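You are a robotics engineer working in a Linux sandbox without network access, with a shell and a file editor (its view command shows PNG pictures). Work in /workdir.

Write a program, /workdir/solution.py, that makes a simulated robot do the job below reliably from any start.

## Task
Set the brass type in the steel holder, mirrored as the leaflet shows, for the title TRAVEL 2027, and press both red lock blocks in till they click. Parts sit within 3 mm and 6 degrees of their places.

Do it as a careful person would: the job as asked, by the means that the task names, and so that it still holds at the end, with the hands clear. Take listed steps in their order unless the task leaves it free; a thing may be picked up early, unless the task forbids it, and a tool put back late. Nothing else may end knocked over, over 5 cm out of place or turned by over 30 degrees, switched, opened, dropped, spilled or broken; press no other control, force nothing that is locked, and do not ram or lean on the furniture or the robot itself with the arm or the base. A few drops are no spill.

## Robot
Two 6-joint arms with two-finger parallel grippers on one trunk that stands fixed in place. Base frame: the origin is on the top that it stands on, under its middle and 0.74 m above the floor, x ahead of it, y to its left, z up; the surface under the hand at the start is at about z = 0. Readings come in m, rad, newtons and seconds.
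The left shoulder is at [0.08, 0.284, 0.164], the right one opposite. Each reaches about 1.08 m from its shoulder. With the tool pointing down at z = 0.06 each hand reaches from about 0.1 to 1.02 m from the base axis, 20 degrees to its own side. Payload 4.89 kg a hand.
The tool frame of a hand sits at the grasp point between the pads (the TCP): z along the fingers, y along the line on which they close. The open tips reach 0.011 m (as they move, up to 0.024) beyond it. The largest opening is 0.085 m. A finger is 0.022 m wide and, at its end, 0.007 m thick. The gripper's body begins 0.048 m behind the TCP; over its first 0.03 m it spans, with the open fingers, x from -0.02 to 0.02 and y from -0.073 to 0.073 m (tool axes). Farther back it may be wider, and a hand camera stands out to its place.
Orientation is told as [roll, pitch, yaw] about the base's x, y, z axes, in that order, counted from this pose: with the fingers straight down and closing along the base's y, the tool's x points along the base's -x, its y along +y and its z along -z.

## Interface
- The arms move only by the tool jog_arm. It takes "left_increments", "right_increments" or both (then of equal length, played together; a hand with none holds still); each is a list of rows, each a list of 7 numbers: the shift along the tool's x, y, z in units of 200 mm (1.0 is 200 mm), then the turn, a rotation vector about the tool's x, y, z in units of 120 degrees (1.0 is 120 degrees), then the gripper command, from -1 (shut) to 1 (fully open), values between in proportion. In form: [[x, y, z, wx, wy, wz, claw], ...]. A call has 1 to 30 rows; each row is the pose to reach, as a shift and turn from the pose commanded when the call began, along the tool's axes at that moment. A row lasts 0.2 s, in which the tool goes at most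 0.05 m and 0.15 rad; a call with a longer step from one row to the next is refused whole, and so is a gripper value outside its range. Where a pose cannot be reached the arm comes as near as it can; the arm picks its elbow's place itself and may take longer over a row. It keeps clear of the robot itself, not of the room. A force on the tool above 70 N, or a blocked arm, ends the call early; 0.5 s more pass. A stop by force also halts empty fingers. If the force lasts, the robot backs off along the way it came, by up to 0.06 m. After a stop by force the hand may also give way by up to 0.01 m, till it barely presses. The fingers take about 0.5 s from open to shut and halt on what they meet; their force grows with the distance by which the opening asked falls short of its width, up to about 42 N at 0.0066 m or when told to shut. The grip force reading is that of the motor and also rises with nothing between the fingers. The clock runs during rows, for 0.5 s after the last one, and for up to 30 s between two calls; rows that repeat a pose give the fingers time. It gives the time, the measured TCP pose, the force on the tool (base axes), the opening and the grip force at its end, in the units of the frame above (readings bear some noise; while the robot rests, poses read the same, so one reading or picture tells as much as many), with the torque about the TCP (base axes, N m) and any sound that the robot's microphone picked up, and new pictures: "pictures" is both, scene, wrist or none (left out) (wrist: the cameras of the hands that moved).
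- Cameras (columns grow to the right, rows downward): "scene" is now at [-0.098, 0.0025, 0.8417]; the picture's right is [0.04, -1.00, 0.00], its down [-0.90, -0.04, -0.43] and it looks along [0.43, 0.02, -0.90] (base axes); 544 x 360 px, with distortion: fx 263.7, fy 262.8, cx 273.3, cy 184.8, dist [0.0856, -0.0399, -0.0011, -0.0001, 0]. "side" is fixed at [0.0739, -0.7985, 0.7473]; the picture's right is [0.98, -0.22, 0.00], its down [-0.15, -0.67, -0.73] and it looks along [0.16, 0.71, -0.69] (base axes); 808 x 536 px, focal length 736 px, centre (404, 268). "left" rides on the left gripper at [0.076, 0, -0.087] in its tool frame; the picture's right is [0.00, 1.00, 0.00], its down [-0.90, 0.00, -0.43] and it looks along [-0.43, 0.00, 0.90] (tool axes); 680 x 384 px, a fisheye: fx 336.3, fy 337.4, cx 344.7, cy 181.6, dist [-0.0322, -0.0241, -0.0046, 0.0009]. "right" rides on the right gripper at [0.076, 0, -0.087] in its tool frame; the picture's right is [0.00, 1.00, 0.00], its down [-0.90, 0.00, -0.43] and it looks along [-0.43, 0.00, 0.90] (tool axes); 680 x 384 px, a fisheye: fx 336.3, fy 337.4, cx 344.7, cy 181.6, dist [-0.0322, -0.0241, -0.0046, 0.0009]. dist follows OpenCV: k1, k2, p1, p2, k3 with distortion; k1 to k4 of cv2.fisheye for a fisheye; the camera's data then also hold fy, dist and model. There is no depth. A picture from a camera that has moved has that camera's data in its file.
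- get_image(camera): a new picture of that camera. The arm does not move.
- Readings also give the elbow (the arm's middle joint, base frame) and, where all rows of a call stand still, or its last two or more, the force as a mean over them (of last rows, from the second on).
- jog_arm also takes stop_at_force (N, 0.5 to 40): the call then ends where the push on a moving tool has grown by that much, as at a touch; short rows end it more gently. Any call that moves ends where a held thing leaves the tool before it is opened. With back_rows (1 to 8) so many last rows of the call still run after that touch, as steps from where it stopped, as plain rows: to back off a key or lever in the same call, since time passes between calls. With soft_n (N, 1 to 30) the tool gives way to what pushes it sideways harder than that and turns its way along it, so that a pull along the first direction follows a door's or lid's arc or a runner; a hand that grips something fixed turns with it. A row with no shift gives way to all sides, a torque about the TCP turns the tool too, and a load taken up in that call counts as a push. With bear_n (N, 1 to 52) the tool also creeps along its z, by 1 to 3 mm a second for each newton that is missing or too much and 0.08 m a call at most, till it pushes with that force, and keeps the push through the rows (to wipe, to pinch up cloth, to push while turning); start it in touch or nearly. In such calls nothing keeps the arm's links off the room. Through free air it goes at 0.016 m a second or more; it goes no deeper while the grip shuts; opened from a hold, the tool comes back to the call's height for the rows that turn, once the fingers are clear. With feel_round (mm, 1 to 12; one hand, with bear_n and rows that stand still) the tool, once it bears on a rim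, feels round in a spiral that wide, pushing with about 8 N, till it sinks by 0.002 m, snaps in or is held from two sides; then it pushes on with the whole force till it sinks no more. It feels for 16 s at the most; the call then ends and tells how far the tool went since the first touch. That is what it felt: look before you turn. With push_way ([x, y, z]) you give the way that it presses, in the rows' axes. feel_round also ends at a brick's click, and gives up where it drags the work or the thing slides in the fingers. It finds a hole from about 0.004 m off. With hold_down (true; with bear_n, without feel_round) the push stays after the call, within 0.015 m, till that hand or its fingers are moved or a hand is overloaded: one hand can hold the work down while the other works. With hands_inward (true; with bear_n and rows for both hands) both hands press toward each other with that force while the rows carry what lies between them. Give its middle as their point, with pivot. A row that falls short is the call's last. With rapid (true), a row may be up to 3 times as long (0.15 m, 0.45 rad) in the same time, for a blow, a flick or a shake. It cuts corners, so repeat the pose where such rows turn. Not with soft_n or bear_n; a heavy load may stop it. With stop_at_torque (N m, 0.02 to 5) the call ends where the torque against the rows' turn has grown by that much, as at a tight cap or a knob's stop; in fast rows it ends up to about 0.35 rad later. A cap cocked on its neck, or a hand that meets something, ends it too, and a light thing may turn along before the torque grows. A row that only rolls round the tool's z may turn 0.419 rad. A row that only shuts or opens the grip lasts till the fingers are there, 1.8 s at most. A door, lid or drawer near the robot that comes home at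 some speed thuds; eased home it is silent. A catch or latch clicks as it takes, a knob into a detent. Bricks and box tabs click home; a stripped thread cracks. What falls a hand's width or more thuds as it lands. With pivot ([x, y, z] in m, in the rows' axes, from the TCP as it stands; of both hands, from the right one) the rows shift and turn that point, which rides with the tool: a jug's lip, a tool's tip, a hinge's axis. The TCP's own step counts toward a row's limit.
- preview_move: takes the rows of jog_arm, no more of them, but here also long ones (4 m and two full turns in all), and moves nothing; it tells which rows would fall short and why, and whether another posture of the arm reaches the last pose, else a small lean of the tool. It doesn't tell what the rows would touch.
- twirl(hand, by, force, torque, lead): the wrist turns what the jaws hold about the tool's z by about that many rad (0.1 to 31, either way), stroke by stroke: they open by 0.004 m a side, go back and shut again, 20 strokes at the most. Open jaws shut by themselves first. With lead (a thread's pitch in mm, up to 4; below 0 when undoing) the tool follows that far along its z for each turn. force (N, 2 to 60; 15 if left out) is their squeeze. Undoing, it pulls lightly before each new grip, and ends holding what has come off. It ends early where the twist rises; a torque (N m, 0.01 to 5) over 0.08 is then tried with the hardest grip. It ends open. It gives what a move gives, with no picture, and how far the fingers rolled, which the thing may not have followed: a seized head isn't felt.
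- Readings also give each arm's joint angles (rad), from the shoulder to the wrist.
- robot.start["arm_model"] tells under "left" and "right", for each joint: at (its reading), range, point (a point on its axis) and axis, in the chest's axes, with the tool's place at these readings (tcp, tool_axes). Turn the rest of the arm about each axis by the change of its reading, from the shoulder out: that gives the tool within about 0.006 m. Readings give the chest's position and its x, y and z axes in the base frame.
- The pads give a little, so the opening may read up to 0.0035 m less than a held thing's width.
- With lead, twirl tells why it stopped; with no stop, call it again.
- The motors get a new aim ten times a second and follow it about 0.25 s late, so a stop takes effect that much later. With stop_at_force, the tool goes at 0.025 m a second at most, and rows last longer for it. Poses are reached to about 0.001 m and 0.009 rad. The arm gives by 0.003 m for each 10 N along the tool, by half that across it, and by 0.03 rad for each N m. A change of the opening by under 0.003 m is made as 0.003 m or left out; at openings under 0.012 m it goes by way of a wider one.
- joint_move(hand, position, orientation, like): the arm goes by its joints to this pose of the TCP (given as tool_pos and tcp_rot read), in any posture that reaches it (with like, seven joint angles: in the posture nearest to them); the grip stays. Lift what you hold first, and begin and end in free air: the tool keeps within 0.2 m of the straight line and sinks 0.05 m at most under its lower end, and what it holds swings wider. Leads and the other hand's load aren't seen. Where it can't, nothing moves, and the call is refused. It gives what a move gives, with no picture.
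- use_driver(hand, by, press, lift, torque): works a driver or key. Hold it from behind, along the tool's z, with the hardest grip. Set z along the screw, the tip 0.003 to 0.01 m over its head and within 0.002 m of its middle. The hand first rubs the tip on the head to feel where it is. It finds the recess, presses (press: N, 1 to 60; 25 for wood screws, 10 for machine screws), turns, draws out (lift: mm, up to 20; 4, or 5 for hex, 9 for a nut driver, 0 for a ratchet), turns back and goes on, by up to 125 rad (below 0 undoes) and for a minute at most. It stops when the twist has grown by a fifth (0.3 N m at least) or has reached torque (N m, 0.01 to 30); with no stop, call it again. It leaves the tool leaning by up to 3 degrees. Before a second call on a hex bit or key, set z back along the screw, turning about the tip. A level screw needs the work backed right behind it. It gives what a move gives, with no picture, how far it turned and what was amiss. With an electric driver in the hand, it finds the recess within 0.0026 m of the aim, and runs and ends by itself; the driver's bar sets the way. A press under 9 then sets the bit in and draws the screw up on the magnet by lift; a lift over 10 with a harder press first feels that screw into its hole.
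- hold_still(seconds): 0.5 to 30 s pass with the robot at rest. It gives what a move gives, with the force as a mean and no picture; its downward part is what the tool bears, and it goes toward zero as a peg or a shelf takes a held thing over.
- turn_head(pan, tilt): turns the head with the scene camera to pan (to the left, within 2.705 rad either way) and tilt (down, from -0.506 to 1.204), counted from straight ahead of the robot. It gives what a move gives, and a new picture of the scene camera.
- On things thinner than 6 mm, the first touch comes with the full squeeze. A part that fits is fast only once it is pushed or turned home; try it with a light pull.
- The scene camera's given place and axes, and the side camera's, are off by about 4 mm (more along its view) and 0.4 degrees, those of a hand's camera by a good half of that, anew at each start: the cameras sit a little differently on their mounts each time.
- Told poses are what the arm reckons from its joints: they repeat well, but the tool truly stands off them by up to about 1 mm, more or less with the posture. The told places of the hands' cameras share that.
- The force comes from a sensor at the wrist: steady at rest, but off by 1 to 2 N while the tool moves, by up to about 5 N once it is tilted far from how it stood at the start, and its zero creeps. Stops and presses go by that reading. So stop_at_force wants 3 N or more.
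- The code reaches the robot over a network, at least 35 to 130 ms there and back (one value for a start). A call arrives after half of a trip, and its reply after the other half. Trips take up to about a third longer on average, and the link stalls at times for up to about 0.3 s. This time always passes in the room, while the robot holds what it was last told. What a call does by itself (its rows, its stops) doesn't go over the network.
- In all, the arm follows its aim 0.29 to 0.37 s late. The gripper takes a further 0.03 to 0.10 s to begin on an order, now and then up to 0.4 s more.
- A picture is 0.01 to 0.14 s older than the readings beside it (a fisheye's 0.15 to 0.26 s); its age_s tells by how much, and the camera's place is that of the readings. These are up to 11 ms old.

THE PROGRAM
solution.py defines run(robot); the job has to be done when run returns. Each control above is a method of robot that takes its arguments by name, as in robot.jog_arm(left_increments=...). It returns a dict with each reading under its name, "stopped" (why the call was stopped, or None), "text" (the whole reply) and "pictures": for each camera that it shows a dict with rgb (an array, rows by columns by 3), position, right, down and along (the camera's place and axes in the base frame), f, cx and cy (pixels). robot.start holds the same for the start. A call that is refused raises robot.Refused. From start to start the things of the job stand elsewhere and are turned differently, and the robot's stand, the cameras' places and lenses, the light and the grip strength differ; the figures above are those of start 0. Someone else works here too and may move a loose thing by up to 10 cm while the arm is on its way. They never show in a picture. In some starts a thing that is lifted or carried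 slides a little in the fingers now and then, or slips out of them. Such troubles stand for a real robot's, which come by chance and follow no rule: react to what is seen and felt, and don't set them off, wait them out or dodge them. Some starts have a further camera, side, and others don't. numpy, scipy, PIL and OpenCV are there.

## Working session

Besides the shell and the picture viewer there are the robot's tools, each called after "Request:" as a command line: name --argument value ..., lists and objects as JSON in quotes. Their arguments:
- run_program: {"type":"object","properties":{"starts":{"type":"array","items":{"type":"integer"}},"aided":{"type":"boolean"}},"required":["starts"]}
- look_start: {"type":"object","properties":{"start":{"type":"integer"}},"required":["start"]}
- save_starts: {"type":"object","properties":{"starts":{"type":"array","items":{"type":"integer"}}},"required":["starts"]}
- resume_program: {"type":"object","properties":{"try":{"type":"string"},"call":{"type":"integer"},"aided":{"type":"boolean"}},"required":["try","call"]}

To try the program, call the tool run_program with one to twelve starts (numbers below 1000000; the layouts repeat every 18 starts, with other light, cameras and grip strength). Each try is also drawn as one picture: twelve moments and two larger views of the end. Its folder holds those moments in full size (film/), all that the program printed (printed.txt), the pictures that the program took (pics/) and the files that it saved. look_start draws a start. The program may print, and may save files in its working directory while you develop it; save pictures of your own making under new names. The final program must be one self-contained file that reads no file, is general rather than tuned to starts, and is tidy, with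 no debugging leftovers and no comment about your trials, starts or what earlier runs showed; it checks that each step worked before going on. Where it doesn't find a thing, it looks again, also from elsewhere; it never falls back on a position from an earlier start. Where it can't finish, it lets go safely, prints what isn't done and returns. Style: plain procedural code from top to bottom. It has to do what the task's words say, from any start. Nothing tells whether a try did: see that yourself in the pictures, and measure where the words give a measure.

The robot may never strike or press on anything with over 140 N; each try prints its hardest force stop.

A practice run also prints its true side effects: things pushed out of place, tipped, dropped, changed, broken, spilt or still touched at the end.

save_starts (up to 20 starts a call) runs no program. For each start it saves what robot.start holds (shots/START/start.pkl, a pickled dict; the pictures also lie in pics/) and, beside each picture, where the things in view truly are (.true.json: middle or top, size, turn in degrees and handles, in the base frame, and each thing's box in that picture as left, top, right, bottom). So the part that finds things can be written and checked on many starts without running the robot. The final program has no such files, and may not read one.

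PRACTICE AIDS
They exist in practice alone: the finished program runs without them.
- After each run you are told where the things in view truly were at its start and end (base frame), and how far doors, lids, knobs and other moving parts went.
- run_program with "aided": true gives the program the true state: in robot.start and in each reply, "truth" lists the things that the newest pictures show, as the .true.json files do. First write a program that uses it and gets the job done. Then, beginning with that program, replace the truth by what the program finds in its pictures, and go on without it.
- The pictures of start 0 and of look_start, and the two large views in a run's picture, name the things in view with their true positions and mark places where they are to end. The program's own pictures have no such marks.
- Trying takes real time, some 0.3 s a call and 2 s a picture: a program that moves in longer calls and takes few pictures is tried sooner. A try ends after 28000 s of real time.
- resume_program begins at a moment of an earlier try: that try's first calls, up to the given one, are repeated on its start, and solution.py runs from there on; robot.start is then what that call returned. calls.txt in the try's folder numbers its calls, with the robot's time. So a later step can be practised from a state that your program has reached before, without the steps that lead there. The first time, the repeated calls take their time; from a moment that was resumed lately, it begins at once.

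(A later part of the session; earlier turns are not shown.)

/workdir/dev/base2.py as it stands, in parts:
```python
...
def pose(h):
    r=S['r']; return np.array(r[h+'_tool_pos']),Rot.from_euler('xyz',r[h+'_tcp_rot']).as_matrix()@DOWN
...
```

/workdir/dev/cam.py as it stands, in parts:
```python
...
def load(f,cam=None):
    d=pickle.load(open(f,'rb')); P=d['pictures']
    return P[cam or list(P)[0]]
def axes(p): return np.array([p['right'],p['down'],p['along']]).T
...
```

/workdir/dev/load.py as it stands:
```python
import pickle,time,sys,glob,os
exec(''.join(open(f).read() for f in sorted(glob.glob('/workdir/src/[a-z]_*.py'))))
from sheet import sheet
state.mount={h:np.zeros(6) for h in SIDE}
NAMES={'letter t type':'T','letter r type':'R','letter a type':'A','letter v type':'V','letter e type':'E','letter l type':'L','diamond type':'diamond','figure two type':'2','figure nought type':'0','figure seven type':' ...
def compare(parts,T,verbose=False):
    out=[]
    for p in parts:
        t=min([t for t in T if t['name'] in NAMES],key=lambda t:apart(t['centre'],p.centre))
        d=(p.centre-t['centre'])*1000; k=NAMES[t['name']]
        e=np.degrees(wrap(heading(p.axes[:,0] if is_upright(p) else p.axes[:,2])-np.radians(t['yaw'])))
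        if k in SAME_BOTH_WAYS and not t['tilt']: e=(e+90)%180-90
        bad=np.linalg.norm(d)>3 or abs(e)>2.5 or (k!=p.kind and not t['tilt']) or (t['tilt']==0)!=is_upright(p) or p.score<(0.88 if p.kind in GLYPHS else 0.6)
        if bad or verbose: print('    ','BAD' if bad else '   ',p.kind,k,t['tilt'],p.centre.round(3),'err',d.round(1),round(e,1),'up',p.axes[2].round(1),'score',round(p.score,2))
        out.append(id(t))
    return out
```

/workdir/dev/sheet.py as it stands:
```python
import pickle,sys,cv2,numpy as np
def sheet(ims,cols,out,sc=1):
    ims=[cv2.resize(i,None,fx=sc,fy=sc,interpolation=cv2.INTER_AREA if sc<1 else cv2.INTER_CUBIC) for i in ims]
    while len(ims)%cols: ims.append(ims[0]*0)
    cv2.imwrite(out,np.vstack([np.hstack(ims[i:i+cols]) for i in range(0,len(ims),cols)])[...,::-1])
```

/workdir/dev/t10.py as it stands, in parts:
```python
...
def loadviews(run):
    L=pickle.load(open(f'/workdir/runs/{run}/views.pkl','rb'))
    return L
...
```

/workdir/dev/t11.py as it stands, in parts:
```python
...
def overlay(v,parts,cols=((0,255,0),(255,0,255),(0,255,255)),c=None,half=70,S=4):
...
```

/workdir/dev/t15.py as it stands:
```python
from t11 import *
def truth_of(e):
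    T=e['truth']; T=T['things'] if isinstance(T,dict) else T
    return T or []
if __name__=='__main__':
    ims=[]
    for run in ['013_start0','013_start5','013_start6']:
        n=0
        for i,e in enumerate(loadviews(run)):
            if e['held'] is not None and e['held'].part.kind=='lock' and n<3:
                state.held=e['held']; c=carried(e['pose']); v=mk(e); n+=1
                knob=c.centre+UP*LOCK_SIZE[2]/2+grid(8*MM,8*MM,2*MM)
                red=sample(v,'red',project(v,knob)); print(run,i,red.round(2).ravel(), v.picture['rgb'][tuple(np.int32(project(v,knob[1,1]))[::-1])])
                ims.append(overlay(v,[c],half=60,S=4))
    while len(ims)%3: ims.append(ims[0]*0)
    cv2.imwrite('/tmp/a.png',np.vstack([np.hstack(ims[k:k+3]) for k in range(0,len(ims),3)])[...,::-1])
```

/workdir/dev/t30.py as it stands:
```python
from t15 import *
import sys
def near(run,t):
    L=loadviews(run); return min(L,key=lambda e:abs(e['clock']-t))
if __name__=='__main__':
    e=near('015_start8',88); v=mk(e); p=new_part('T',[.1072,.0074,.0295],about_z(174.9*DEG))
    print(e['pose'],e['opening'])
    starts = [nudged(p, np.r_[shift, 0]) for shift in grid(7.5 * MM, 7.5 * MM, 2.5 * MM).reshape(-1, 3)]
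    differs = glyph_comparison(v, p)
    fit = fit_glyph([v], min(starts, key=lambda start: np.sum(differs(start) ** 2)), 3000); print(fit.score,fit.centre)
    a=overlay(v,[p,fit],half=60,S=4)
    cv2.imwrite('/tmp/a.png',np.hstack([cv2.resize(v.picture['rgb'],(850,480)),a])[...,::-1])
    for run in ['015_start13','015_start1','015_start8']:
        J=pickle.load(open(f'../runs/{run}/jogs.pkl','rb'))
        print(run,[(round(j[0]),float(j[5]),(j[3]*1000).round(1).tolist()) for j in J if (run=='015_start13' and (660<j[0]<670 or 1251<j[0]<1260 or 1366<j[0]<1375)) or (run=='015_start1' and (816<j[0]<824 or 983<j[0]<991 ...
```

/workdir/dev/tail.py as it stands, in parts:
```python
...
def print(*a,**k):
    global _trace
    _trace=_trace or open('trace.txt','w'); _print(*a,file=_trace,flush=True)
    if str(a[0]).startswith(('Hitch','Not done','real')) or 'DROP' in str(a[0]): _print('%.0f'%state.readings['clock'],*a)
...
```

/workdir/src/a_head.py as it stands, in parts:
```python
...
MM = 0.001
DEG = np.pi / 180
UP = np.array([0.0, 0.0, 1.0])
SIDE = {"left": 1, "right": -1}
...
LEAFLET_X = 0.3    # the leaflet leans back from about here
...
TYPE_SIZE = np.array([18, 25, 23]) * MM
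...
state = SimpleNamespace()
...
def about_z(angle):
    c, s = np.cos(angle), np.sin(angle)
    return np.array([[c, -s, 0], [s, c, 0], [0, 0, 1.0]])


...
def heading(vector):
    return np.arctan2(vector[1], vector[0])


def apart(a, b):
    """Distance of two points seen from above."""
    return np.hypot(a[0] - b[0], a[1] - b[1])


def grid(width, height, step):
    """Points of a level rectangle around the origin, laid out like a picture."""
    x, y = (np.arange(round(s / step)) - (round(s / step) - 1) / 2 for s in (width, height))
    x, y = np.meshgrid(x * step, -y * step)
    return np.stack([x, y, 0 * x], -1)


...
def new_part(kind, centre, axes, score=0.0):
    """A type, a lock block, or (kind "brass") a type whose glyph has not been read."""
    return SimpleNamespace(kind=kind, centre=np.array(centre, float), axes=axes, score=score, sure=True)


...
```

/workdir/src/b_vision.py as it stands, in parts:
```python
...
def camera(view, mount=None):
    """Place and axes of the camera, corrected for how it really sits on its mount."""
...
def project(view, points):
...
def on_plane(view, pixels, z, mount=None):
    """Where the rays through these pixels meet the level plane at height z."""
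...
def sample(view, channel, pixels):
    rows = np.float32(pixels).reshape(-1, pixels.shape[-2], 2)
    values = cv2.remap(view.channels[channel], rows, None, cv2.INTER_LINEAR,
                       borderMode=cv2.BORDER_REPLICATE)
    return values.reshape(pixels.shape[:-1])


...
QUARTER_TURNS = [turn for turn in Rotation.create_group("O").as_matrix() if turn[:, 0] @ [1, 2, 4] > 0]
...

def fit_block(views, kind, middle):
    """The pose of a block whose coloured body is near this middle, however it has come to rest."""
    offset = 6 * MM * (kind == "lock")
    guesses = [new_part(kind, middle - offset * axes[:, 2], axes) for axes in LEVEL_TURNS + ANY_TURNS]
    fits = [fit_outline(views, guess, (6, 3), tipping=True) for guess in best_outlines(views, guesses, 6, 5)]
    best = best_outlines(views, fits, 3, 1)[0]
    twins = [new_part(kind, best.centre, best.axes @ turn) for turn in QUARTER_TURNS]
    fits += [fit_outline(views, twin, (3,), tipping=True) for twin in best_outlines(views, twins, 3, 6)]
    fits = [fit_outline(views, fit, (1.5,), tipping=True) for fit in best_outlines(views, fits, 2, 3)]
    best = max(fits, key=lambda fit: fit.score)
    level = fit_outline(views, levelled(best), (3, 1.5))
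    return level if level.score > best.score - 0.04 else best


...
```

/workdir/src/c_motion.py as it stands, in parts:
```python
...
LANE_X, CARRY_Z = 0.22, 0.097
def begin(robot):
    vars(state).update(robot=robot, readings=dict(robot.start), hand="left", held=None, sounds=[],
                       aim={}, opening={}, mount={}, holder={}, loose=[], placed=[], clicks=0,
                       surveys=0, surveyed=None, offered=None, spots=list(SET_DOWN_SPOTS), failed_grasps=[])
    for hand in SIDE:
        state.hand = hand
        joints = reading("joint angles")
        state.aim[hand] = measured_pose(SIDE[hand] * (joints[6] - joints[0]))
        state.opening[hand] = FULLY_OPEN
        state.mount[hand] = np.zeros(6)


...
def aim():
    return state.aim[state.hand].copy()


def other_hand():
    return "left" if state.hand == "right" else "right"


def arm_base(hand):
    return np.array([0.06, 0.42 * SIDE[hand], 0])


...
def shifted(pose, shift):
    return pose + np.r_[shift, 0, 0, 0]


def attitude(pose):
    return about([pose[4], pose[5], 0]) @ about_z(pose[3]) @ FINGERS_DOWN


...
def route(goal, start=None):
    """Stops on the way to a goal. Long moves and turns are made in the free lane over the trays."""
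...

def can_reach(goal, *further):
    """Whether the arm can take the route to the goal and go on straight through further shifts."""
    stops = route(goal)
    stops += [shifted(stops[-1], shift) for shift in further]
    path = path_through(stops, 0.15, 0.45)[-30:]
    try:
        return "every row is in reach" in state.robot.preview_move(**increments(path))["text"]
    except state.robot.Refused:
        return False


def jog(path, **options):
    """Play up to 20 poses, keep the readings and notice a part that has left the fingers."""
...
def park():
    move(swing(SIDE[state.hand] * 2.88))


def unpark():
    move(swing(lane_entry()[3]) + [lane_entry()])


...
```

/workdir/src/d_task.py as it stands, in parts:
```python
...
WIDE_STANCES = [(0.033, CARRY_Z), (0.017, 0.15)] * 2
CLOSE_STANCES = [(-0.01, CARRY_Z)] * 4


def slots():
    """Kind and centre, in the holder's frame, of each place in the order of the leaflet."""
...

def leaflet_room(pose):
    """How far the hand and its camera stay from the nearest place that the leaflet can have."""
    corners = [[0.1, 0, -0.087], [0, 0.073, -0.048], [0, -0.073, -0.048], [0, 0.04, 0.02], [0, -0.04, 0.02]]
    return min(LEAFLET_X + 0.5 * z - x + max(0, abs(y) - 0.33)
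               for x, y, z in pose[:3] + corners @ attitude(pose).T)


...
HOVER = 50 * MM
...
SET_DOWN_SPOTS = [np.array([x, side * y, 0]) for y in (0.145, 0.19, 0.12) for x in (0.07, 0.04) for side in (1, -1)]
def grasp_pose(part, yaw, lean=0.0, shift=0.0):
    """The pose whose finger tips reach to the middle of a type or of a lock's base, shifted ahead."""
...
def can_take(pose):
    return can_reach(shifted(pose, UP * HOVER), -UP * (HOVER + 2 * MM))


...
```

View /tmp/a.png

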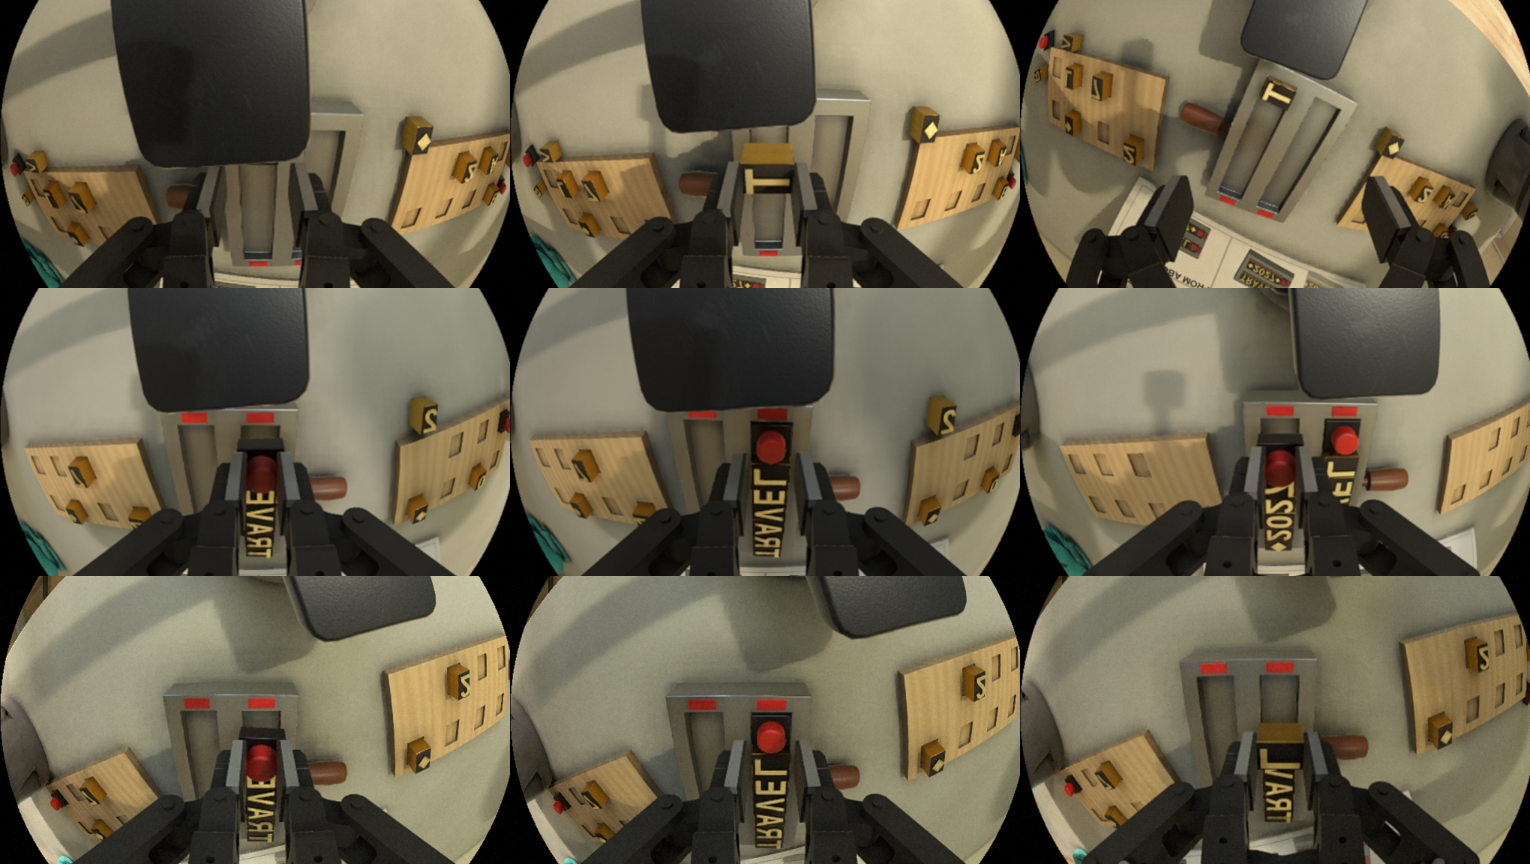

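```bash
cd /workdir/dev && cat > t31.py <<'E'
from t30 import *
ims=[]
V=[mk(loadviews(r)[i]) for r,i in [('015_start8',13),('015_start8',12),('015_start8',15),('015_start3',82),('015_start13',75)]]
state.mount={h:np.zeros(6) for h in SIDE}
C=[]
for v in V:
    g=v.picture['rgb'].astype(float).mean(2); m=np.uint8(cv2.GaussianBlur(g,(0,0),1.5)<70); m[215:]=0
    n,l,s,_=cv2.connectedComponentsWithStats(m); k=l[5,int(np.argmax(cv2.blur(m[5:6].astype(float),(60,1))[0,150:530]))+150]
    c=max(cv2.findContours(np.uint8(l==k),0,1)[0],key=len)[:,0].astype(float); c=c[(c[:,1]>3)&(c[:,1]<213)]; C.append(c)
for z in (.06,.08,.09,.1,.11,.12,.13):
    print(z,[(lambda P:(int(P[:,0].max()*1000),int(P[:,1].min()*1000),int(P[:,1].max()*1000)))(on_plane(v,c,z)) for v,c in zip(V,C)])
E
python3 t31.py
```

```text
0.06 [(101, -58, 35), (111, -54, 33), (171, -63, 38), (89, -47, 60), (56, -38, -22)]
0.08 [(89, -46, 31), (99, -43, 30), (157, -57, 32), (82, -44, 46), (56, -38, -24)]
0.09 [(83, -39, 29), (94, -37, 28), (151, -54, 29), (78, -43, 38), (56, -38, -25)]
0.1 [(77, -33, 27), (88, -32, 27), (144, -51, 26), (74, -42, 31), (56, -37, -26)]
0.11 [(71, -27, 25), (82, -27, 25), (137, -48, 23), (71, -40, 24), (56, -37, -27)]
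0.12 [(64, -20, 23), (76, -21, 23), (131, -46, 21), (67, -39, 17), (56, -37, -29)]
0.13 [(58, -14, 21), (71, -16, 22), (124, -43, 18), (63, -37, 9), (56, -37, -30)]
```

```bash
cd /workdir && cp -r src dev/src_v3 && python3 - <<'E'
import re
def sub(f,a,b,n=1):
    s=open(f).read(); assert s.count(a)>=1,(f,a); 
    if n==1: assert s.count(a)==1,(f,a,s.count(a))
    open(f,'w').write(s.replace(a,b))
A,C,D='src/a_head.py','src/c_motion.py','src/d_task.py'
sub(A,"""    return SimpleNamespace(kind=kind, centre=np.array(centre, float), axes=axes, score=score, sure=True)""",
"""    return SimpleNamespace(kind=kind, centre=np.array(centre, float), axes=axes, score=score,
                           sure=True, offered=False)""")
sub(C,"""                       aim={}, opening={}, mount={}, holder={}, loose=[], placed=[], clicks=0,
                       surveys=0, surveyed=None, offered=None, spots=list(SET_DOWN_SPOTS), failed_grasps=[])""",
"""                       aim={}, opening={}, mount={}, holder={}, loose=[], placed=[], surveys=0,
                       surveyed=None, spots=list(SET_DOWN_SPOTS), failed_grasps=[], hand_overs=[])""")
sub(C,'''def can_reach(goal, *further):
    """Whether the arm can take the route to the goal and go on straight through further shifts."""
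    stops = route(goal)
    stops += [shifted(stops[-1], shift) for shift in further]
''','''def can_reach(goal, heights=(0,)):
    """Whether the arm can take the route to the goal and has some room all round at these heights over it."""
    stops = route(goal)
    stops += [shifted(stops[-1], about_z(turn * DEG) @ [7 * MM, 0, height])
              for height in heights for turn in (0, 90, 180, 270)]
''')
sub(D,'''def leaflet_room(pose):
    """How far the hand and its camera stay from the nearest place that the leaflet can have."""
    corners = [[0.1, 0, -0.087], [0, 0.073, -0.048], [0, -0.073, -0.048], [0, 0.04, 0.02], [0, -0.04, 0.02]]
    return min(LEAFLET_X + 0.5 * z - x + max(0, abs(y) - 0.33)
               for x, y, z in pose[:3] + corners @ attitude(pose).T)
''','''def hand_room(pose):
    """How far the hand, its camera and the wrist stay from the leaflet, the mast's clamp and the other arm."""
    x, y, z = (pose[:3] + HAND_CORNERS @ attitude(pose).T).T
    leaflet = LEAFLET_X + 0.5 * z - x + np.maximum(0, abs(y) - 0.33)
    clamp = np.max([x - 0.07, abs(y) - 0.028, z - 0.2], axis=0)
    other_arm = np.maximum(apart([x, y], arm_base(other_hand())) - 0.09, z - 0.25)
    return np.min([leaflet, clamp, other_arm])
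''')
sub(D,"""CLOSE_STANCES = [(-0.01, CARRY_Z)] * 4
""","""CLOSE_STANCES = [(-0.01, CARRY_Z)] * 4
HAND_CORNERS = np.array([[100, 0, -87], [0, 73, -48], [0, -73, -48], [0, 40, 20], [0, -40, 20],
                         [50, 0, -290], [-50, 0, -290], [0, 50, -290], [0, -50, -290]]) * MM
""")
sub(D,"leaflet_room","hand_room",0)
sub(D,"""    return can_reach(shifted(pose, UP * HOVER), -UP * (HOVER + 2 * MM))""",
"""    return can_reach(shifted(pose, UP * HOVER), (CARRY_Z - pose[2] - HOVER, -HOVER - 2 * MM))""")
E
cat > dev/x2.py <<'E'

def run(robot):
    begin(robot); state.hand='left'; park(); state.hand='right'; unpark()
    state.opening['right']=0.04; jog([aim()])
    which=int(robot.start['right_tool_pos'][0]*1e4)%2
    def code(p,d,lean):
        yaw=d if lean>=0 else d+np.pi
        g=grasp_pose(new_part('T',[*p,.0115],about_z(yaw)),yaw,lean)
        return '.' if not can_take(g) else '#' if hand_room(g)>0.03 else '+' if hand_room(g)>0 else '!'
    print('own arm; d offsets -45..45 step 15; leans 24 36 44')
    for r in (0.1,0.11,0.13,0.16,0.2):
        for a in (-10,15,35,55,80):
            p=arm_base('right')[:2]+r*about_z(a*DEG)[:2,0]
            print('%.2f %3d'%(r,a),' '.join(''.join(code(p,(a+d)*DEG,lean*DEG) for d in range(-45,46,15)) for lean in (24,36,44)))
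    print('far arm; d -180..150 step 30; leans 0 24 -24 36')
    for r in (0.11,0.13,0.16,0.2):
        for a in (15,35,55):
            p=(arm_base('right')[:2]+r*about_z(a*DEG)[:2,0])*[1,-1]
            print('%.2f %3d'%(r,a),' '.join(''.join(code(p,-d*DEG,lean*DEG) for d in range(-180,151,30)) for lean in (0,24,-24,36)))
E
cat src/[a-z]_*.py dev/x2.py > solution.py
```

```text
(no output)
```

Request:
run_program --starts '[10]' --aided true

```text
start 10: the program ran to its end; ended at 67 s after 1107 calls; force stops 0; side effects: none; picture: runs/019_start10/film.png
truly, at the start (base frame, m): steel type holder middle [0.202, -0.068, 0.015], turned 82.0 degrees; letter t type middle [0.221, 0.114, 0.02], turned -90.0 degrees; letter r type middle [0.169, -0.426, 0.012], turned -64.0 degrees; letter a type middle [0.159, 0.166, 0.02], turned -90.0 degrees; letter v type middle [0.121, -0.292, 0.012], turned 13.0 degrees; letter e type middle [0.221, 0.218, 0.02], turned -90.0 degrees; letter l type middle [0.159, -0.326, 0.02], turned -90.0 degrees; diamond type middle [0.263, -0.305, 0.012], turned 23.0 degrees; figure two type middle [0.221, 0.264, 0.012], turned 2.0 degrees; figure nought type middle [0.221, 0.166, 0.02], turned -90.0 degrees; figure two type middle [0.221, -0.222, 0.02], turned -90.0 degrees; figure seven type middle [0.259, -0.225, 0.012], turned 166.0 degrees; diamond type middle [0.156, 0.268, 0.012], turned -118.0 degrees; red lock block middle [0.159, 0.218, 0.021], turned -90.0 degrees; red lock block middle [0.256, -0.415, 0.013], turned -34.0 degrees; type leaflet middle [0.422, -0.126, 0.133], turned -97.0 degrees
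truly, at the end (base frame, m): steel type holder middle [0.202, -0.068, 0.015], turned 82.0 degrees; letter t type middle [0.221, 0.114, 0.02], turned -90.0 degrees; letter r type middle [0.169, -0.426, 0.012], turned -64.0 degrees; letter a type middle [0.159, 0.166, 0.02], turned -90.0 degrees; letter v type middle [0.121, -0.292, 0.012], turned 13.0 degrees; letter e type middle [0.221, 0.218, 0.02], turned -90.0 degrees; letter l type middle [0.159, -0.326, 0.02], turned -90.0 degrees; diamond type middle [0.263, -0.305, 0.012], turned 23.0 degrees; figure two type middle [0.221, 0.264, 0.012], turned 2.0 degrees; figure nought type middle [0.221, 0.166, 0.02], turned -90.0 degrees; figure two type middle [0.221, -0.222, 0.02], turned -90.0 degrees; figure seven type middle [0.259, -0.225, 0.012], turned 166.0 degrees; diamond type middle [0.156, 0.268, 0.012], turned -118.0 degrees; red lock block middle [0.159, 0.218, 0.021], turned -90.0 degrees; red lock block middle [0.256, -0.415, 0.013], turned -34.0 degrees; type leaflet middle [0.422, -0.126, 0.133], turned -97.0 degrees
own arm; d offsets -45..45 step 15; leans 24 36 44
0.10 -10 ....... ....... .......
0.10  15 ....... ....... .......
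0.10  35 ....... ....... .......
0.10  55 ....... ....... .......
0.10  80 ....... ....... .......
0.11 -10 ....... ....... ...#...
0.11  15 ....... ...###. ...!+#.
0.11  35 ....... ....... .++#...
0.11  55 ....... ....... ...#...
0.11  80 ....... ....... ...#...
0.13 -10 ....... ....### ...##++
0.13  15 ....... ..#+### .#+!!##
0.13  35 ....... ..##### .!!+###
0.13  55 ....... ..####. .######
0.13  80 ....... ..##### .###++#
0.16 -10 ....### ..####+ ..##+!!
0.16  15 ..##### ##+!+## ##!!!+#
0.16  35 ..##### #++#### +!!+###
0.16  55 ..##### ####### ++#####
0.16  80 ..##### ####### ####+++
0.20 -10 ..##### #####!! ####!!!
0.20  15 +##+### ++!!!+# !!!!!!+
0.20  35 ####### !!!+++# !!!!+++
0.20  55 ####### +###### !!#####
0.20  80 ####### ####### ####+..
far arm; d -180..150 step 30; leans 0 24 -24 36
0.11  15 ............ ............ .......+.... .......+....
0.11  35 ............ ............ ............ .......+....
0.11  55 ............ ............ ............ ........+...
0.13  15 ............ ......!!+... ......##+... ......+++...
0.13  35 ............ ......+!+... ......+##... ......+++...
0.13  55 ............ .......+!+.. .......##+.. .......+++..
0.16  15 ###+++..+++# .....#++#+.. .....##+#+.. ......++#+..
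0.16  35 ###..++....+ ....!##++#.. ....!#++##.. .....#+###+.
0.16  55 +###..+..... ......#++##. ......#####. .....+#####.
0.20  15 #+##+#++##+# .....+###+## .....+!!++## ......!!#+#+
0.20  35 #######++### +..######### +..###!!#### +....#!++##+
0.20  55 #######++### #+++######## #..+##+##### +...+#+#####
```

```bash
cd /workdir/dev && cat > t32.py <<'E'
from load import *
import json
for s in range(18):
    T={}
    for f in glob.glob(f'../shots/{s}/**/*.true.json',recursive=True):
        d=json.load(open(f)); d=d['things'] if isinstance(d,dict) else d
        for t in d: T[t['name'],tuple(t.get('centre',[0]))]=t
    L=[t for (n,c),t in T.items() if 'leaflet' in n][0]
    if s==0: print(L, set(n for n,c in T))
    c=np.array(L['centre']); a=np.radians(L['yaw']); sz=L['size']
    ends=[c[:2]+about_z(a)[:2,:2]@[sx*sz[0]/2,-sz[1]/2] for sx in (-1,1)]
    out=[]
    for (n,cc),t in T.items():
        if n in NAMES:
            v=np.array([cc[0]-.06,abs(cc[1])-.42]); r=np.hypot(*v)
            if r<.17: out.append(f"{NAMES[n]}{'+' if cc[1]>0 else '-'} r{r*1000:.0f} a{-np.degrees(heading(v)):.0f} z{cc[2]*1000:.0f}")
    print(s,c[:2],L['yaw'],np.round(ends,3).tolist(),out)
E
python3 t32.py
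```

```text
{'name': 'type leaflet', 'centre': [0.435, -0.018, 0.133], 'size': [0.42, 0.193, 0.265], 'yaw': -102.0, 'tilt': 0, 'foot_top_z': [0.0, 0.265], 'box': [4, -136, 238, 101]} {'letter a type', 'figure two type', 'figure seven type', 'red lock block', 'type leaflet', 'figure nought type', 'letter r type', 'letter e type', 'steel type holder', 'letter v type', 'diamond type', 'letter t type', 'letter l type'}
0 [ 0.435 -0.018] -102.0 [[0.384, 0.207], [0.297, -0.203]] ['lock- r141 a41 z21']
1 [ 0.439 -0.068] -89.0 [[0.339, 0.14], [0.346, -0.28]] ['R- r166 a15 z20', 'L- r137 a44 z20', 'lock- r168 a-3 z13']
2 [0.436 0.004] -89.0 [[0.336, 0.212], [0.343, -0.208]] ['R- r163 a34 z12', 'diamond- r117 a50 z12', '2+ r141 a24 z12']
3 [0.429 0.053] -92.0 [[0.34, 0.266], [0.325, -0.154]] ['T+ r105 a33 z12', 'E+ r158 a19 z12', 'lock+ r138 a53 z21']
4 [0.426 0.01 ] -100.0 [[0.367, 0.234], [0.294, -0.18]] ['E+ r114 a32 z12', '2+ r164 a68 z12', 'lock- r168 a37 z13']
5 [0.433 0.095] -95.0 [[0.355, 0.313], [0.319, -0.106]] ['E+ r121 a30 z12', 'L- r136 a63 z12', '2- r140 a41 z12', 'lock+ r142 a46 z21']
6 [0.434 0.087] -73.0 [[0.28, 0.26], [0.403, -0.142]] ['A+ r144 a46 z20', 'E+ r169 a18 z20', 'L- r165 a65 z12', '2+ r112 a6 z12']
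7 [0.432 0.02 ] -100.0 [[0.373, 0.244], [0.3, -0.17]] ['R- r149 a40 z12', '0+ r167 a21 z12', 'lock+ r104 a32 z13']
8 [0.42  0.055] -107.0 [[0.389, 0.284], [0.266, -0.118]] ['R- r149 a38 z12', '0+ r125 a23 z12', 'lock- r120 a56 z13']
9 [ 0.438 -0.011] -93.0 [[0.353, 0.204], [0.331, -0.216]] ['R- r114 a52 z12', 'E+ r105 a30 z12', 'lock+ r142 a46 z21']
10 [ 0.422 -0.126] -97.0 [[0.352, 0.094], [0.301, -0.323]] ['R- r109 a-3 z12', 'V- r142 a65 z12', 'L- r137 a44 z20']
11 [0.441 0.009] -72.0 [[0.284, 0.179], [0.414, -0.221]] ['E+ r108 a25 z9', 'L- r128 a50 z12', 'lock+ r155 a20 z13']
12 [0.426 0.027] -91.0 [[0.333, 0.239], [0.326, -0.181]] ['L- r160 a75 z9', '2+ r143 a27 z12', '7- r149 a38 z12', 'lock+ r142 a46 z21', 'lock- r119 a57 z13']Traceback (most recent call last):
  File "/workdir/dev/t32.py", line 8, in <module>
    L=[t for (n,c),t in T.items() if 'leaflet' in n][0]
      ~~~~~~~~~~~~~~~~~~~~~~~~~~~~~~~~~~~~~~~~~~~~~~^^^
IndexError: list index out of range
```

```bash
cd /workdir && for r in 015_start9 016_start9 017_start9 015_start11 015_start1 015_start13; do echo $r; cut -c1-190 runs/$r/trace.txt 2>/dev/null| grep -E "examine\(brass|turn_up|Hitch" | head -12; done
```

```text
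015_start9
 109.5 r   examine(brass[ 101.3 -138.6    7. ] y3.4 up[-0.  0. -1.] s0.58?) -> brass[ 100.  -138.1    9. ] y-175.6 up[1. 0. 0.] s0.55
 109.5 r turn_up(brass[ 100.  -138.1    9. ] y-175.6 up[1. 0. 0.] s0.55)
 166.2 r   examine(brass[  70.6 -144.     9. ] y-24.9 up[1. 0. 0.] s0.00?) -> brass[  69.2 -143.4    9. ] y155.8 up[-1.  0.  0.] s0.40
 166.2 r turn_up(brass[  69.2 -143.4    9. ] y155.8 up[-1.  0.  0.] s0.40)
 219.7 r   examine(brass[  69.8 -144.8    9. ] y-24.7 up[-1.  0.  0.] s0.00?) -> brass[  68.8 -144.3    9. ] y155.8 up[ 1.  0. -0.] s0.44
 219.7 r turn_up(brass[  68.8 -144.3    9. ] y155.8 up[ 1.  0. -0.] s0.44)
 270.2 r   examine(brass[  70.2 -144.6    9. ] y-24.8 up[ 1.  0. -0.] s0.00?) -> brass[  70.2 -145.2    9. ] y-24.7 up[ 1. -0. -0.] s0.44
 270.2 r turn_up(brass[  70.2 -145.2    9. ] y-24.7 up[ 1. -0. -0.] s0.44)
 319.8 r   examine(brass[  70.7 -145.1   11.5] y-24.8 up[0. 0. 1.] s0.00?) -> 2[  72.3 -146.1   11.5] y-24.9 up[0. 0. 1.] s0.95
Hitch with the R: a pose was out of reach.
Hitch with the R: a pose was out of reach.
Hitch with the R: a pose was out of reach.
016_start9
017_start9
015_start11
 112.6 r   examine(brass[156.6 375.5   9. ] y89.9 up[ 1.  0. -0.] s0.66?) -> brass[157.1 375.4   9. ] y89.8 up[1. 0. 0.] s0.59
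 112.6 r turn_up(brass[157.1 375.4   9. ] y89.8 up[1. 0. 0.] s0.59)
 176.1 r   examine(brass[ 70.6 146.    9. ] y20.0 up[1. 0. 0.] s0.00?) -> brass[ 70.9 145.5   9. ] y-4.7 up[ 1. -0. -0.] s0.51
 176.1 r turn_up(brass[ 70.9 145.5   9. ] y-4.7 up[ 1. -0. -0.] s0.51)
 228.3 r   examine(brass[ 70.5 145.4  11.5] y-25.2 up[-0.  0.  1.] s0.00?) -> E[ 71.7 144.6  11.5] y-25.1 up[0. 0. 1.] s0.97
Hitch with the 2: something is in the way in the channel.
Hitch with the lock: it does not sit in its place.
015_start1
  85.5 r   examine(brass[114.9 131.6   7.4] y-176.8 up[-1.  -0.2  0.2] s0.63?) -> brass[115.3 131.2   9. ] y-176.5 up[1. 0. 0.] s0.55
  85.5 r turn_up(brass[115.3 131.2   9. ] y-176.5 up[1. 0. 0.] s0.55)
 133.3 r   examine(brass[ 69.7 145.2   9. ] y-25.0 up[1. 0. 0.] s0.00?) -> brass[ 70.8 145.1   9. ] y-24.5 up[-1. -0.  0.] s0.51
 133.3 r turn_up(brass[ 70.8 145.1   9. ] y-24.5 up[-1. -0.  0.] s0.51)
 190.4 r   examine(brass[ 70.7 145.6  11.5] y155.1 up[0. 0. 1.] s0.00?) -> T[ 72.4 144.9  11.5] y155.3 up[0. 0. 1.] s0.98
Hitch with the lock: the fingers did not close on the lock as they should.
Hitch with the lock: it does not sit in its place.
Hitch with the lock: the fingers did not close on the lock as they should.
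015_start13
  91.0 r   examine(brass[274.5 138.2   9. ] y-179.1 up[-1.  -0.1 -0.1] s0.66?) -> brass[276.4 138.    9. ] y1.5 up[ 1.  0. -0.] s0.63
  91.0 r turn_up(brass[276.4 138.    9. ] y1.5 up[ 1.  0. -0.] s0.63)
 139.2 r   examine(brass[ 70.7 145.4   9. ] y-24.8 up[ 1.  0. -0.] s0.00?) -> brass[ 70.8 145.1   9. ] y-25.4 up[1. 0. 0.] s0.55
 139.2 r turn_up(brass[ 70.8 145.1   9. ] y-25.4 up[1. 0. 0.] s0.55)
 197.4 r   examine(brass[ 70.  145.5  11.5] y-25.1 up[0. 0. 1.] s0.00?) -> T[ 73.2 143.8  11.5] y-24.8 up[0. 0. 1.] s0.99
 316.9 l   examine(brass[ 175.8 -404.6    5.9] y78.8 up[ 0.9 -0.1  0.3] s0.55?) -> R[ 174.6 -416.7   11.5] y76.7 up[0. 0. 1.] s0.95
Hitch with the E: a part slipped out of the fingers.
Hitch with the lock: the fingers did not close on the lock as they should.
Hitch with the lock: the arm was stopped (stopped in row 13 (left hand): the arm was blocked (arm near the other arm); the commanded pose is now the measured one).
Hitch with the 2: the 2 is not where it was seen.
Hitch with the lock: the fingers did not close on the lock as they should.
Hitch with the lock: the arm was stopped (stopped in row 10 (left hand): the arm was blocked (arm near the other arm); the commanded pose is now the measured one).
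```

```bash
cd /workdir/dev && cat > t33.py <<'E'
from t30 import *
ims=[]
for run,t,c,y in [('015_start9',166.2,[69.2,-143.4,9],-24.2),('015_start1',133.3,[70.8,145.1,9],-24.5)]:
    L=[e for e in loadviews(run) if t-24<e['clock']<t+.1][-4:]
    z=about_z(y*DEG)[:,0]; p=new_part('brass',np.array(c)*MM,np.array([UP,np.cross(z,UP),z]).T)
    for e in L:
        v=mk(e); a=overlay(v,[p],half=40,S=4)
        c_=project(v,p.centre).astype(int); b=v.channels['brass'][c_[1]-40:c_[1]+40,c_[0]-40:c_[0]+40]
        b=cv2.resize(np.uint8(np.clip(b,0,1)*255),(320,320)); ims.append(np.vstack([a,np.dstack([b]*3)]))
cv2.imwrite('/tmp/a.png',np.vstack([np.hstack(ims[k:k+4]) for k in range(0,len(ims),4)])[...,::-1])
E
python3 t33.py
```

```text
(no output)
```

View /tmp/a.png

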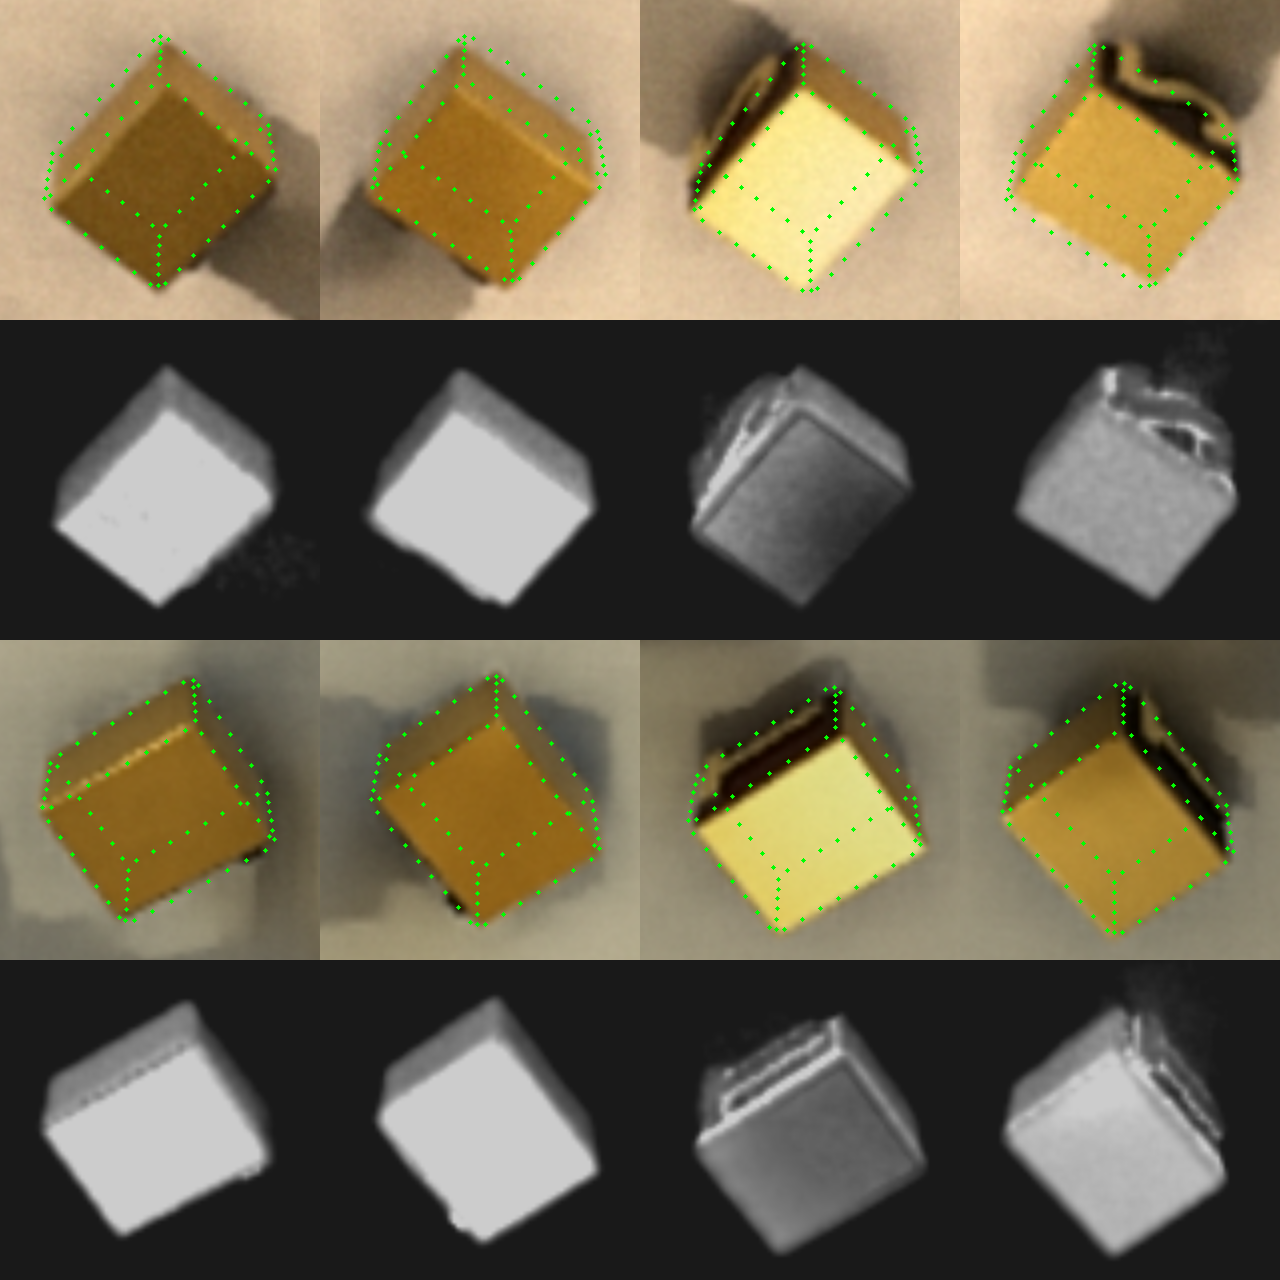

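```bash
cd /workdir && python3 - <<'E'
exec(open('/dev/stdin').read()) if False else None
def sub(f,a,b,n=1):
    s=open(f).read(); assert s.count(a)>=1,(f,a); 
    if n==1: assert s.count(a)==1,(f,a,s.count(a))
    open(f,'w').write(s.replace(a,b))
B='src/b_vision.py'
sub(B,'''def fit_block(views, kind, middle):''','''def black_side(views, part):
    """The direction of a type's side that is far darker than the others, as only its face is, or None."""
    sides = []
    for axis, normal in [(axis, sign * part.axes[:, axis]) for axis in range(3) for sign in (-1, 1)]:
        middle = part.centre + normal * TYPE_SIZE[axis] / 2
        points = middle + grid(16 * MM, 16 * MM, MM) @ np.roll(part.axes, 2 - axis, 1).T
        levels = [np.percentile(sample(view, "light", project(view, points)), 15) for view in views
                  if (camera(view)[0] - middle) @ normal > 0.2 * np.linalg.norm(camera(view)[0] - middle)]
        sides += [(np.mean(levels), normal)] if levels else []
    sides.sort(key=lambda side: side[0])
    return sides[0][1] if len(sides) > 1 and sides[1][0] - sides[0][0] > 0.45 else None


def fit_block(views, kind, middle):''')
sub(B,'''    twins = [new_part(kind, best.centre, best.axes @ turn) for turn in QUARTER_TURNS]
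''','''    twins = [new_part(kind, best.centre, best.axes @ turn) for turn in QUARTER_TURNS]
    face = black_side(views, best) if kind == "brass" else None
    if face is not None:
        fits, twins = [], [twin for twin in twins if twin.axes[:, 2] @ face > 0.9]
''')
E
cat > dev/ed.py <<'E'
def sub(f,a,b,n=1):
    s=open(f).read(); assert s.count(a)>=1,(f,a); 
    if n==1: assert s.count(a)==1,(f,a,s.count(a))
    open(f,'w').write(s.replace(a,b))
A,B,C,D=['/workdir/src/'+n for n in ('a_head.py','b_vision.py','c_motion.py','d_task.py')]
E
cat dev/t24.py
```

```text
from t15 import *
from multiprocessing import Pool
def zaxis(t):
    a,y=np.radians(t['tilt']),np.radians(t['yaw']); return np.array([np.sin(a)*np.cos(y),np.sin(a)*np.sin(y),np.cos(a)])
def one(s):
    out=[]
    marks,H=pickle.load(open(f'../runs/014_start{s}/marks.pkl','rb')); L=loadviews(f'014_start{s}'); rng=np.random.default_rng(s)
    for m in marks:
        if m[0]=='near' and m[1]['name'] in NAMES and (m[1]['tilt'] or 'lock' in m[1]['name']):
            t=m[1]; V=[mk(L[i]) for i in range(m[2],m[3])]; kind='lock' if 'lock' in t['name'] else 'brass'
            c=np.array(t['centre'])+rng.normal(0,.002,3)+zaxis(t)*.006*(kind=='lock'); t0=time.process_time()
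            f=fit_block(V,kind,c)
            out.append(f"{s} {NAMES[t['name']]:8s} tilt {t['tilt']:3d} got {np.degrees(np.arccos(f.axes[2,2])):4.0f} zerr {np.degrees(np.arccos(min(1,f.axes[:,2]@zaxis(t)))):4.0f} d {((f.centre-t['centre'])*1000).round(1)} slant {np.degrees(slant(f)):3.0f} hh {half_height(f)*2000:.0f}/{(t['foot_top_z'][1]-t['foot_top_z'][0])*1000:.0f} score {f.score:.2f} t {time.process_time()-t0:.1f}")
    return out
if __name__=='__main__':
    cv2.setNumThreads(1)
    with Pool(8) as P:
        for o in P.map(one,[20,21,22,25,26,28,32,34]): print('\n'.join(o))
```

```bash
cd /workdir/dev && python3 t24.py | grep -v lock; cat > t34.py <<'E'
from t30 import *
for run,t,c,y in [('015_start9',166.2,[69.2,-143.4,9],-24.2),('015_start9',219.7,[69.2,-143.4,9],-24.2),('015_start9',270.2,[69.2,-143.4,9],-24.2),('015_start1',133.3,[70.8,145.1,9],-24.5),('015_start11',176.1,[70.8,145.1,9],-4.5),('015_start13',139.2,[70.8,145.1,9],-24.5)]:
    V=[mk(e) for e in [e for e in loadviews(run) if t-24<e['clock']<t+.1][-4:]]
    f=fit_block(V,'brass',np.array(c)*MM); print(run,y,np.degrees(heading(f.axes[:,2])).round(1),f.axes[2].round(1),(f.centre*1000).round(1),round(f.score,2),black_side(V,f))
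E
python3 t34.py
```

```text
20 E        tilt  90 got   90 zerr   89 d [-0.6  0.3  0.1] slant   0 hh 25/25 score 0.51 t 1.3
20 diamond  tilt 127 got  128 zerr  105 d [ 0.6 -0.6  0. ] slant  38 hh 29/28 score 0.48 t 1.6
20 V        tilt  90 got   90 zerr  161 d [0.8 0.  0.3] slant   0 hh 18/18 score 0.57 t 1.3
21 A        tilt  90 got   90 zerr  110 d [0.7 0.1 0.1] slant   0 hh 18/18 score 0.52 t 1.6
21 L        tilt 112 got  115 zerr    4 d [ 1.1  0.3 -0.1] slant  25 hh 26/25 score 0.64 t 1.6
22 2        tilt  90 got   90 zerr   93 d [ 0.4 -0.1 -0.3] slant   0 hh 18/18 score 0.67 t 1.3
22 diamond  tilt  90 got   90 zerr  177 d [ 1.4 -0.2  0.2] slant   0 hh 18/18 score 0.51 t 1.7
22 L        tilt  90 got   90 zerr   16 d [ 0.4 -0.2  0.4] slant   0 hh 18/18 score 0.44 t 1.6
25 E        tilt  90 got   90 zerr   12 d [ 0.4 -0.1  0.1] slant   0 hh 18/18 score 0.60 t 1.7
25 diamond  tilt 102 got  102 zerr   88 d [0.5 0.2 0. ] slant  12 hh 30/29 score 0.55 t 1.4
26 T        tilt  90 got   90 zerr   14 d [ 0.3 -0.3 -0.4] slant   0 hh 18/18 score 0.55 t 1.1
26 E        tilt  90 got   90 zerr  160 d [0.7 0.1 1.1] slant   0 hh 18/18 score 0.55 t 1.6
26 diamond  tilt 124 got  123 zerr  113 d [ 0.6 -0.4 -0.5] slant  33 hh 28/28 score 0.54 t 1.6
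26 7        tilt 143 got   88 zerr  129 d [2.5 0.7 0.2] slant  31 hh 29/33 score 0.43 t 1.3
28 2        tilt  90 got   90 zerr   91 d [ 0.3 -0.6 -0.2] slant   0 hh 25/25 score 0.55 t 1.3
28 0        tilt  90 got   90 zerr   18 d [ 2.7 -0.7  0.2] slant   0 hh 18/18 score 0.46 t 1.2
28 diamond  tilt  90 got   90 zerr  180 d [ 1.  -0.   0.6] slant   0 hh 18/18 score 0.62 t 1.6
28 diamond  tilt 161 got  160 zerr   26 d [ 0.5 -0.1  0.9] slant  20 hh 31/31 score 0.55 t 1.6
28 7        tilt  90 got   90 zerr   91 d [ 0.3  0.2 -0.2] slant   0 hh 25/25 score 0.53 t 1.3
32 0        tilt  85 got   79 zerr   65 d [0.4 0.6 0.7] slant  22 hh 29/25 score 0.42 t 1.3
32 V        tilt 159 got  160 zerr   29 d [ 0.7  0.4 -0.1] slant  20 hh 30/31 score 0.55 t 1.6
32 7        tilt  38 got   39 zerr   54 d [-0.2 -0.2  0.6] slant  39 hh 34/34 score 0.56 t 1.8
34 0        tilt  90 got   90 zerr   89 d [-0.2 -0.3  0.4] slant   0 hh 25/25 score 0.48 t 1.8
34 R        tilt  63 got   58 zerr   45 d [ 0.4  0.1 -1. ] slant  42 hh 36/35 score 0.37 t 1.3
34 diamond  tilt  90 got   90 zerr   70 d [1.2 1.4 1.3] slant   0 hh 18/18 score 0.40 t 1.7
34 7        tilt  73 got   73 zerr    1 d [ 0.4  0.3 -0.3] slant  18 hh 26/24 score 0.45 t 1.2
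015_start9 -24.2 -24.2 [ 1.  0. -0.] [  71.  -144.3    8.1] 0.4 [ 9.12303818e-01 -4.09514034e-01 -4.78263288e-17]
015_start9 -24.2 155.7 [-1. -0. -0.] [  68.8 -144.3    8.8] 0.44 None
015_start9 -24.2 -24.9 [1. 0. 0.] [  70.2 -145.2    8.4] 0.44 [ 9.07159812e-01 -4.20786259e-01  9.31833038e-18]
015_start1 -24.5 -24.4 [-1.  0.  0.] [ 70.8 145.1   8.1] 0.51 [ 9.10985552e-01 -4.12438266e-01  5.71084644e-18]
015_start11 -4.5 -4.7 [ 1. -0.  0.] [ 70.9 145.5   9.1] 0.51 [ 9.96571789e-01 -8.27325118e-02  5.02559037e-18]
015_start13 -24.5 -25.2 [-1. -0. -0.] [ 70.8 145.1   8.4] 0.55 [ 9.04774692e-01 -4.25890545e-01 -1.71228285e-17]/workdir/dev/t24.py:13: RuntimeWarning: invalid value encountered in arccos
  out.append(f"{s} {NAMES[t['name']]:8s} tilt {t['tilt']:3d} got {np.degrees(np.arccos(f.axes[2,2])):4.0f} zerr {np.degrees(np.arccos(min(1,f.axes[:,2]@zaxis(t)))):4.0f} d {((f.centre-t['centre'])*1000).round(1)} slant {np.degrees(slant(f)):3.0f} hh {half_height(f)*2000:.0f}/{(t['foot_top_z'][1]-t['foot_top_z'][0])*1000:.0f} score {f.score:.2f} t {time.process_time()-t0:.1f}")
```

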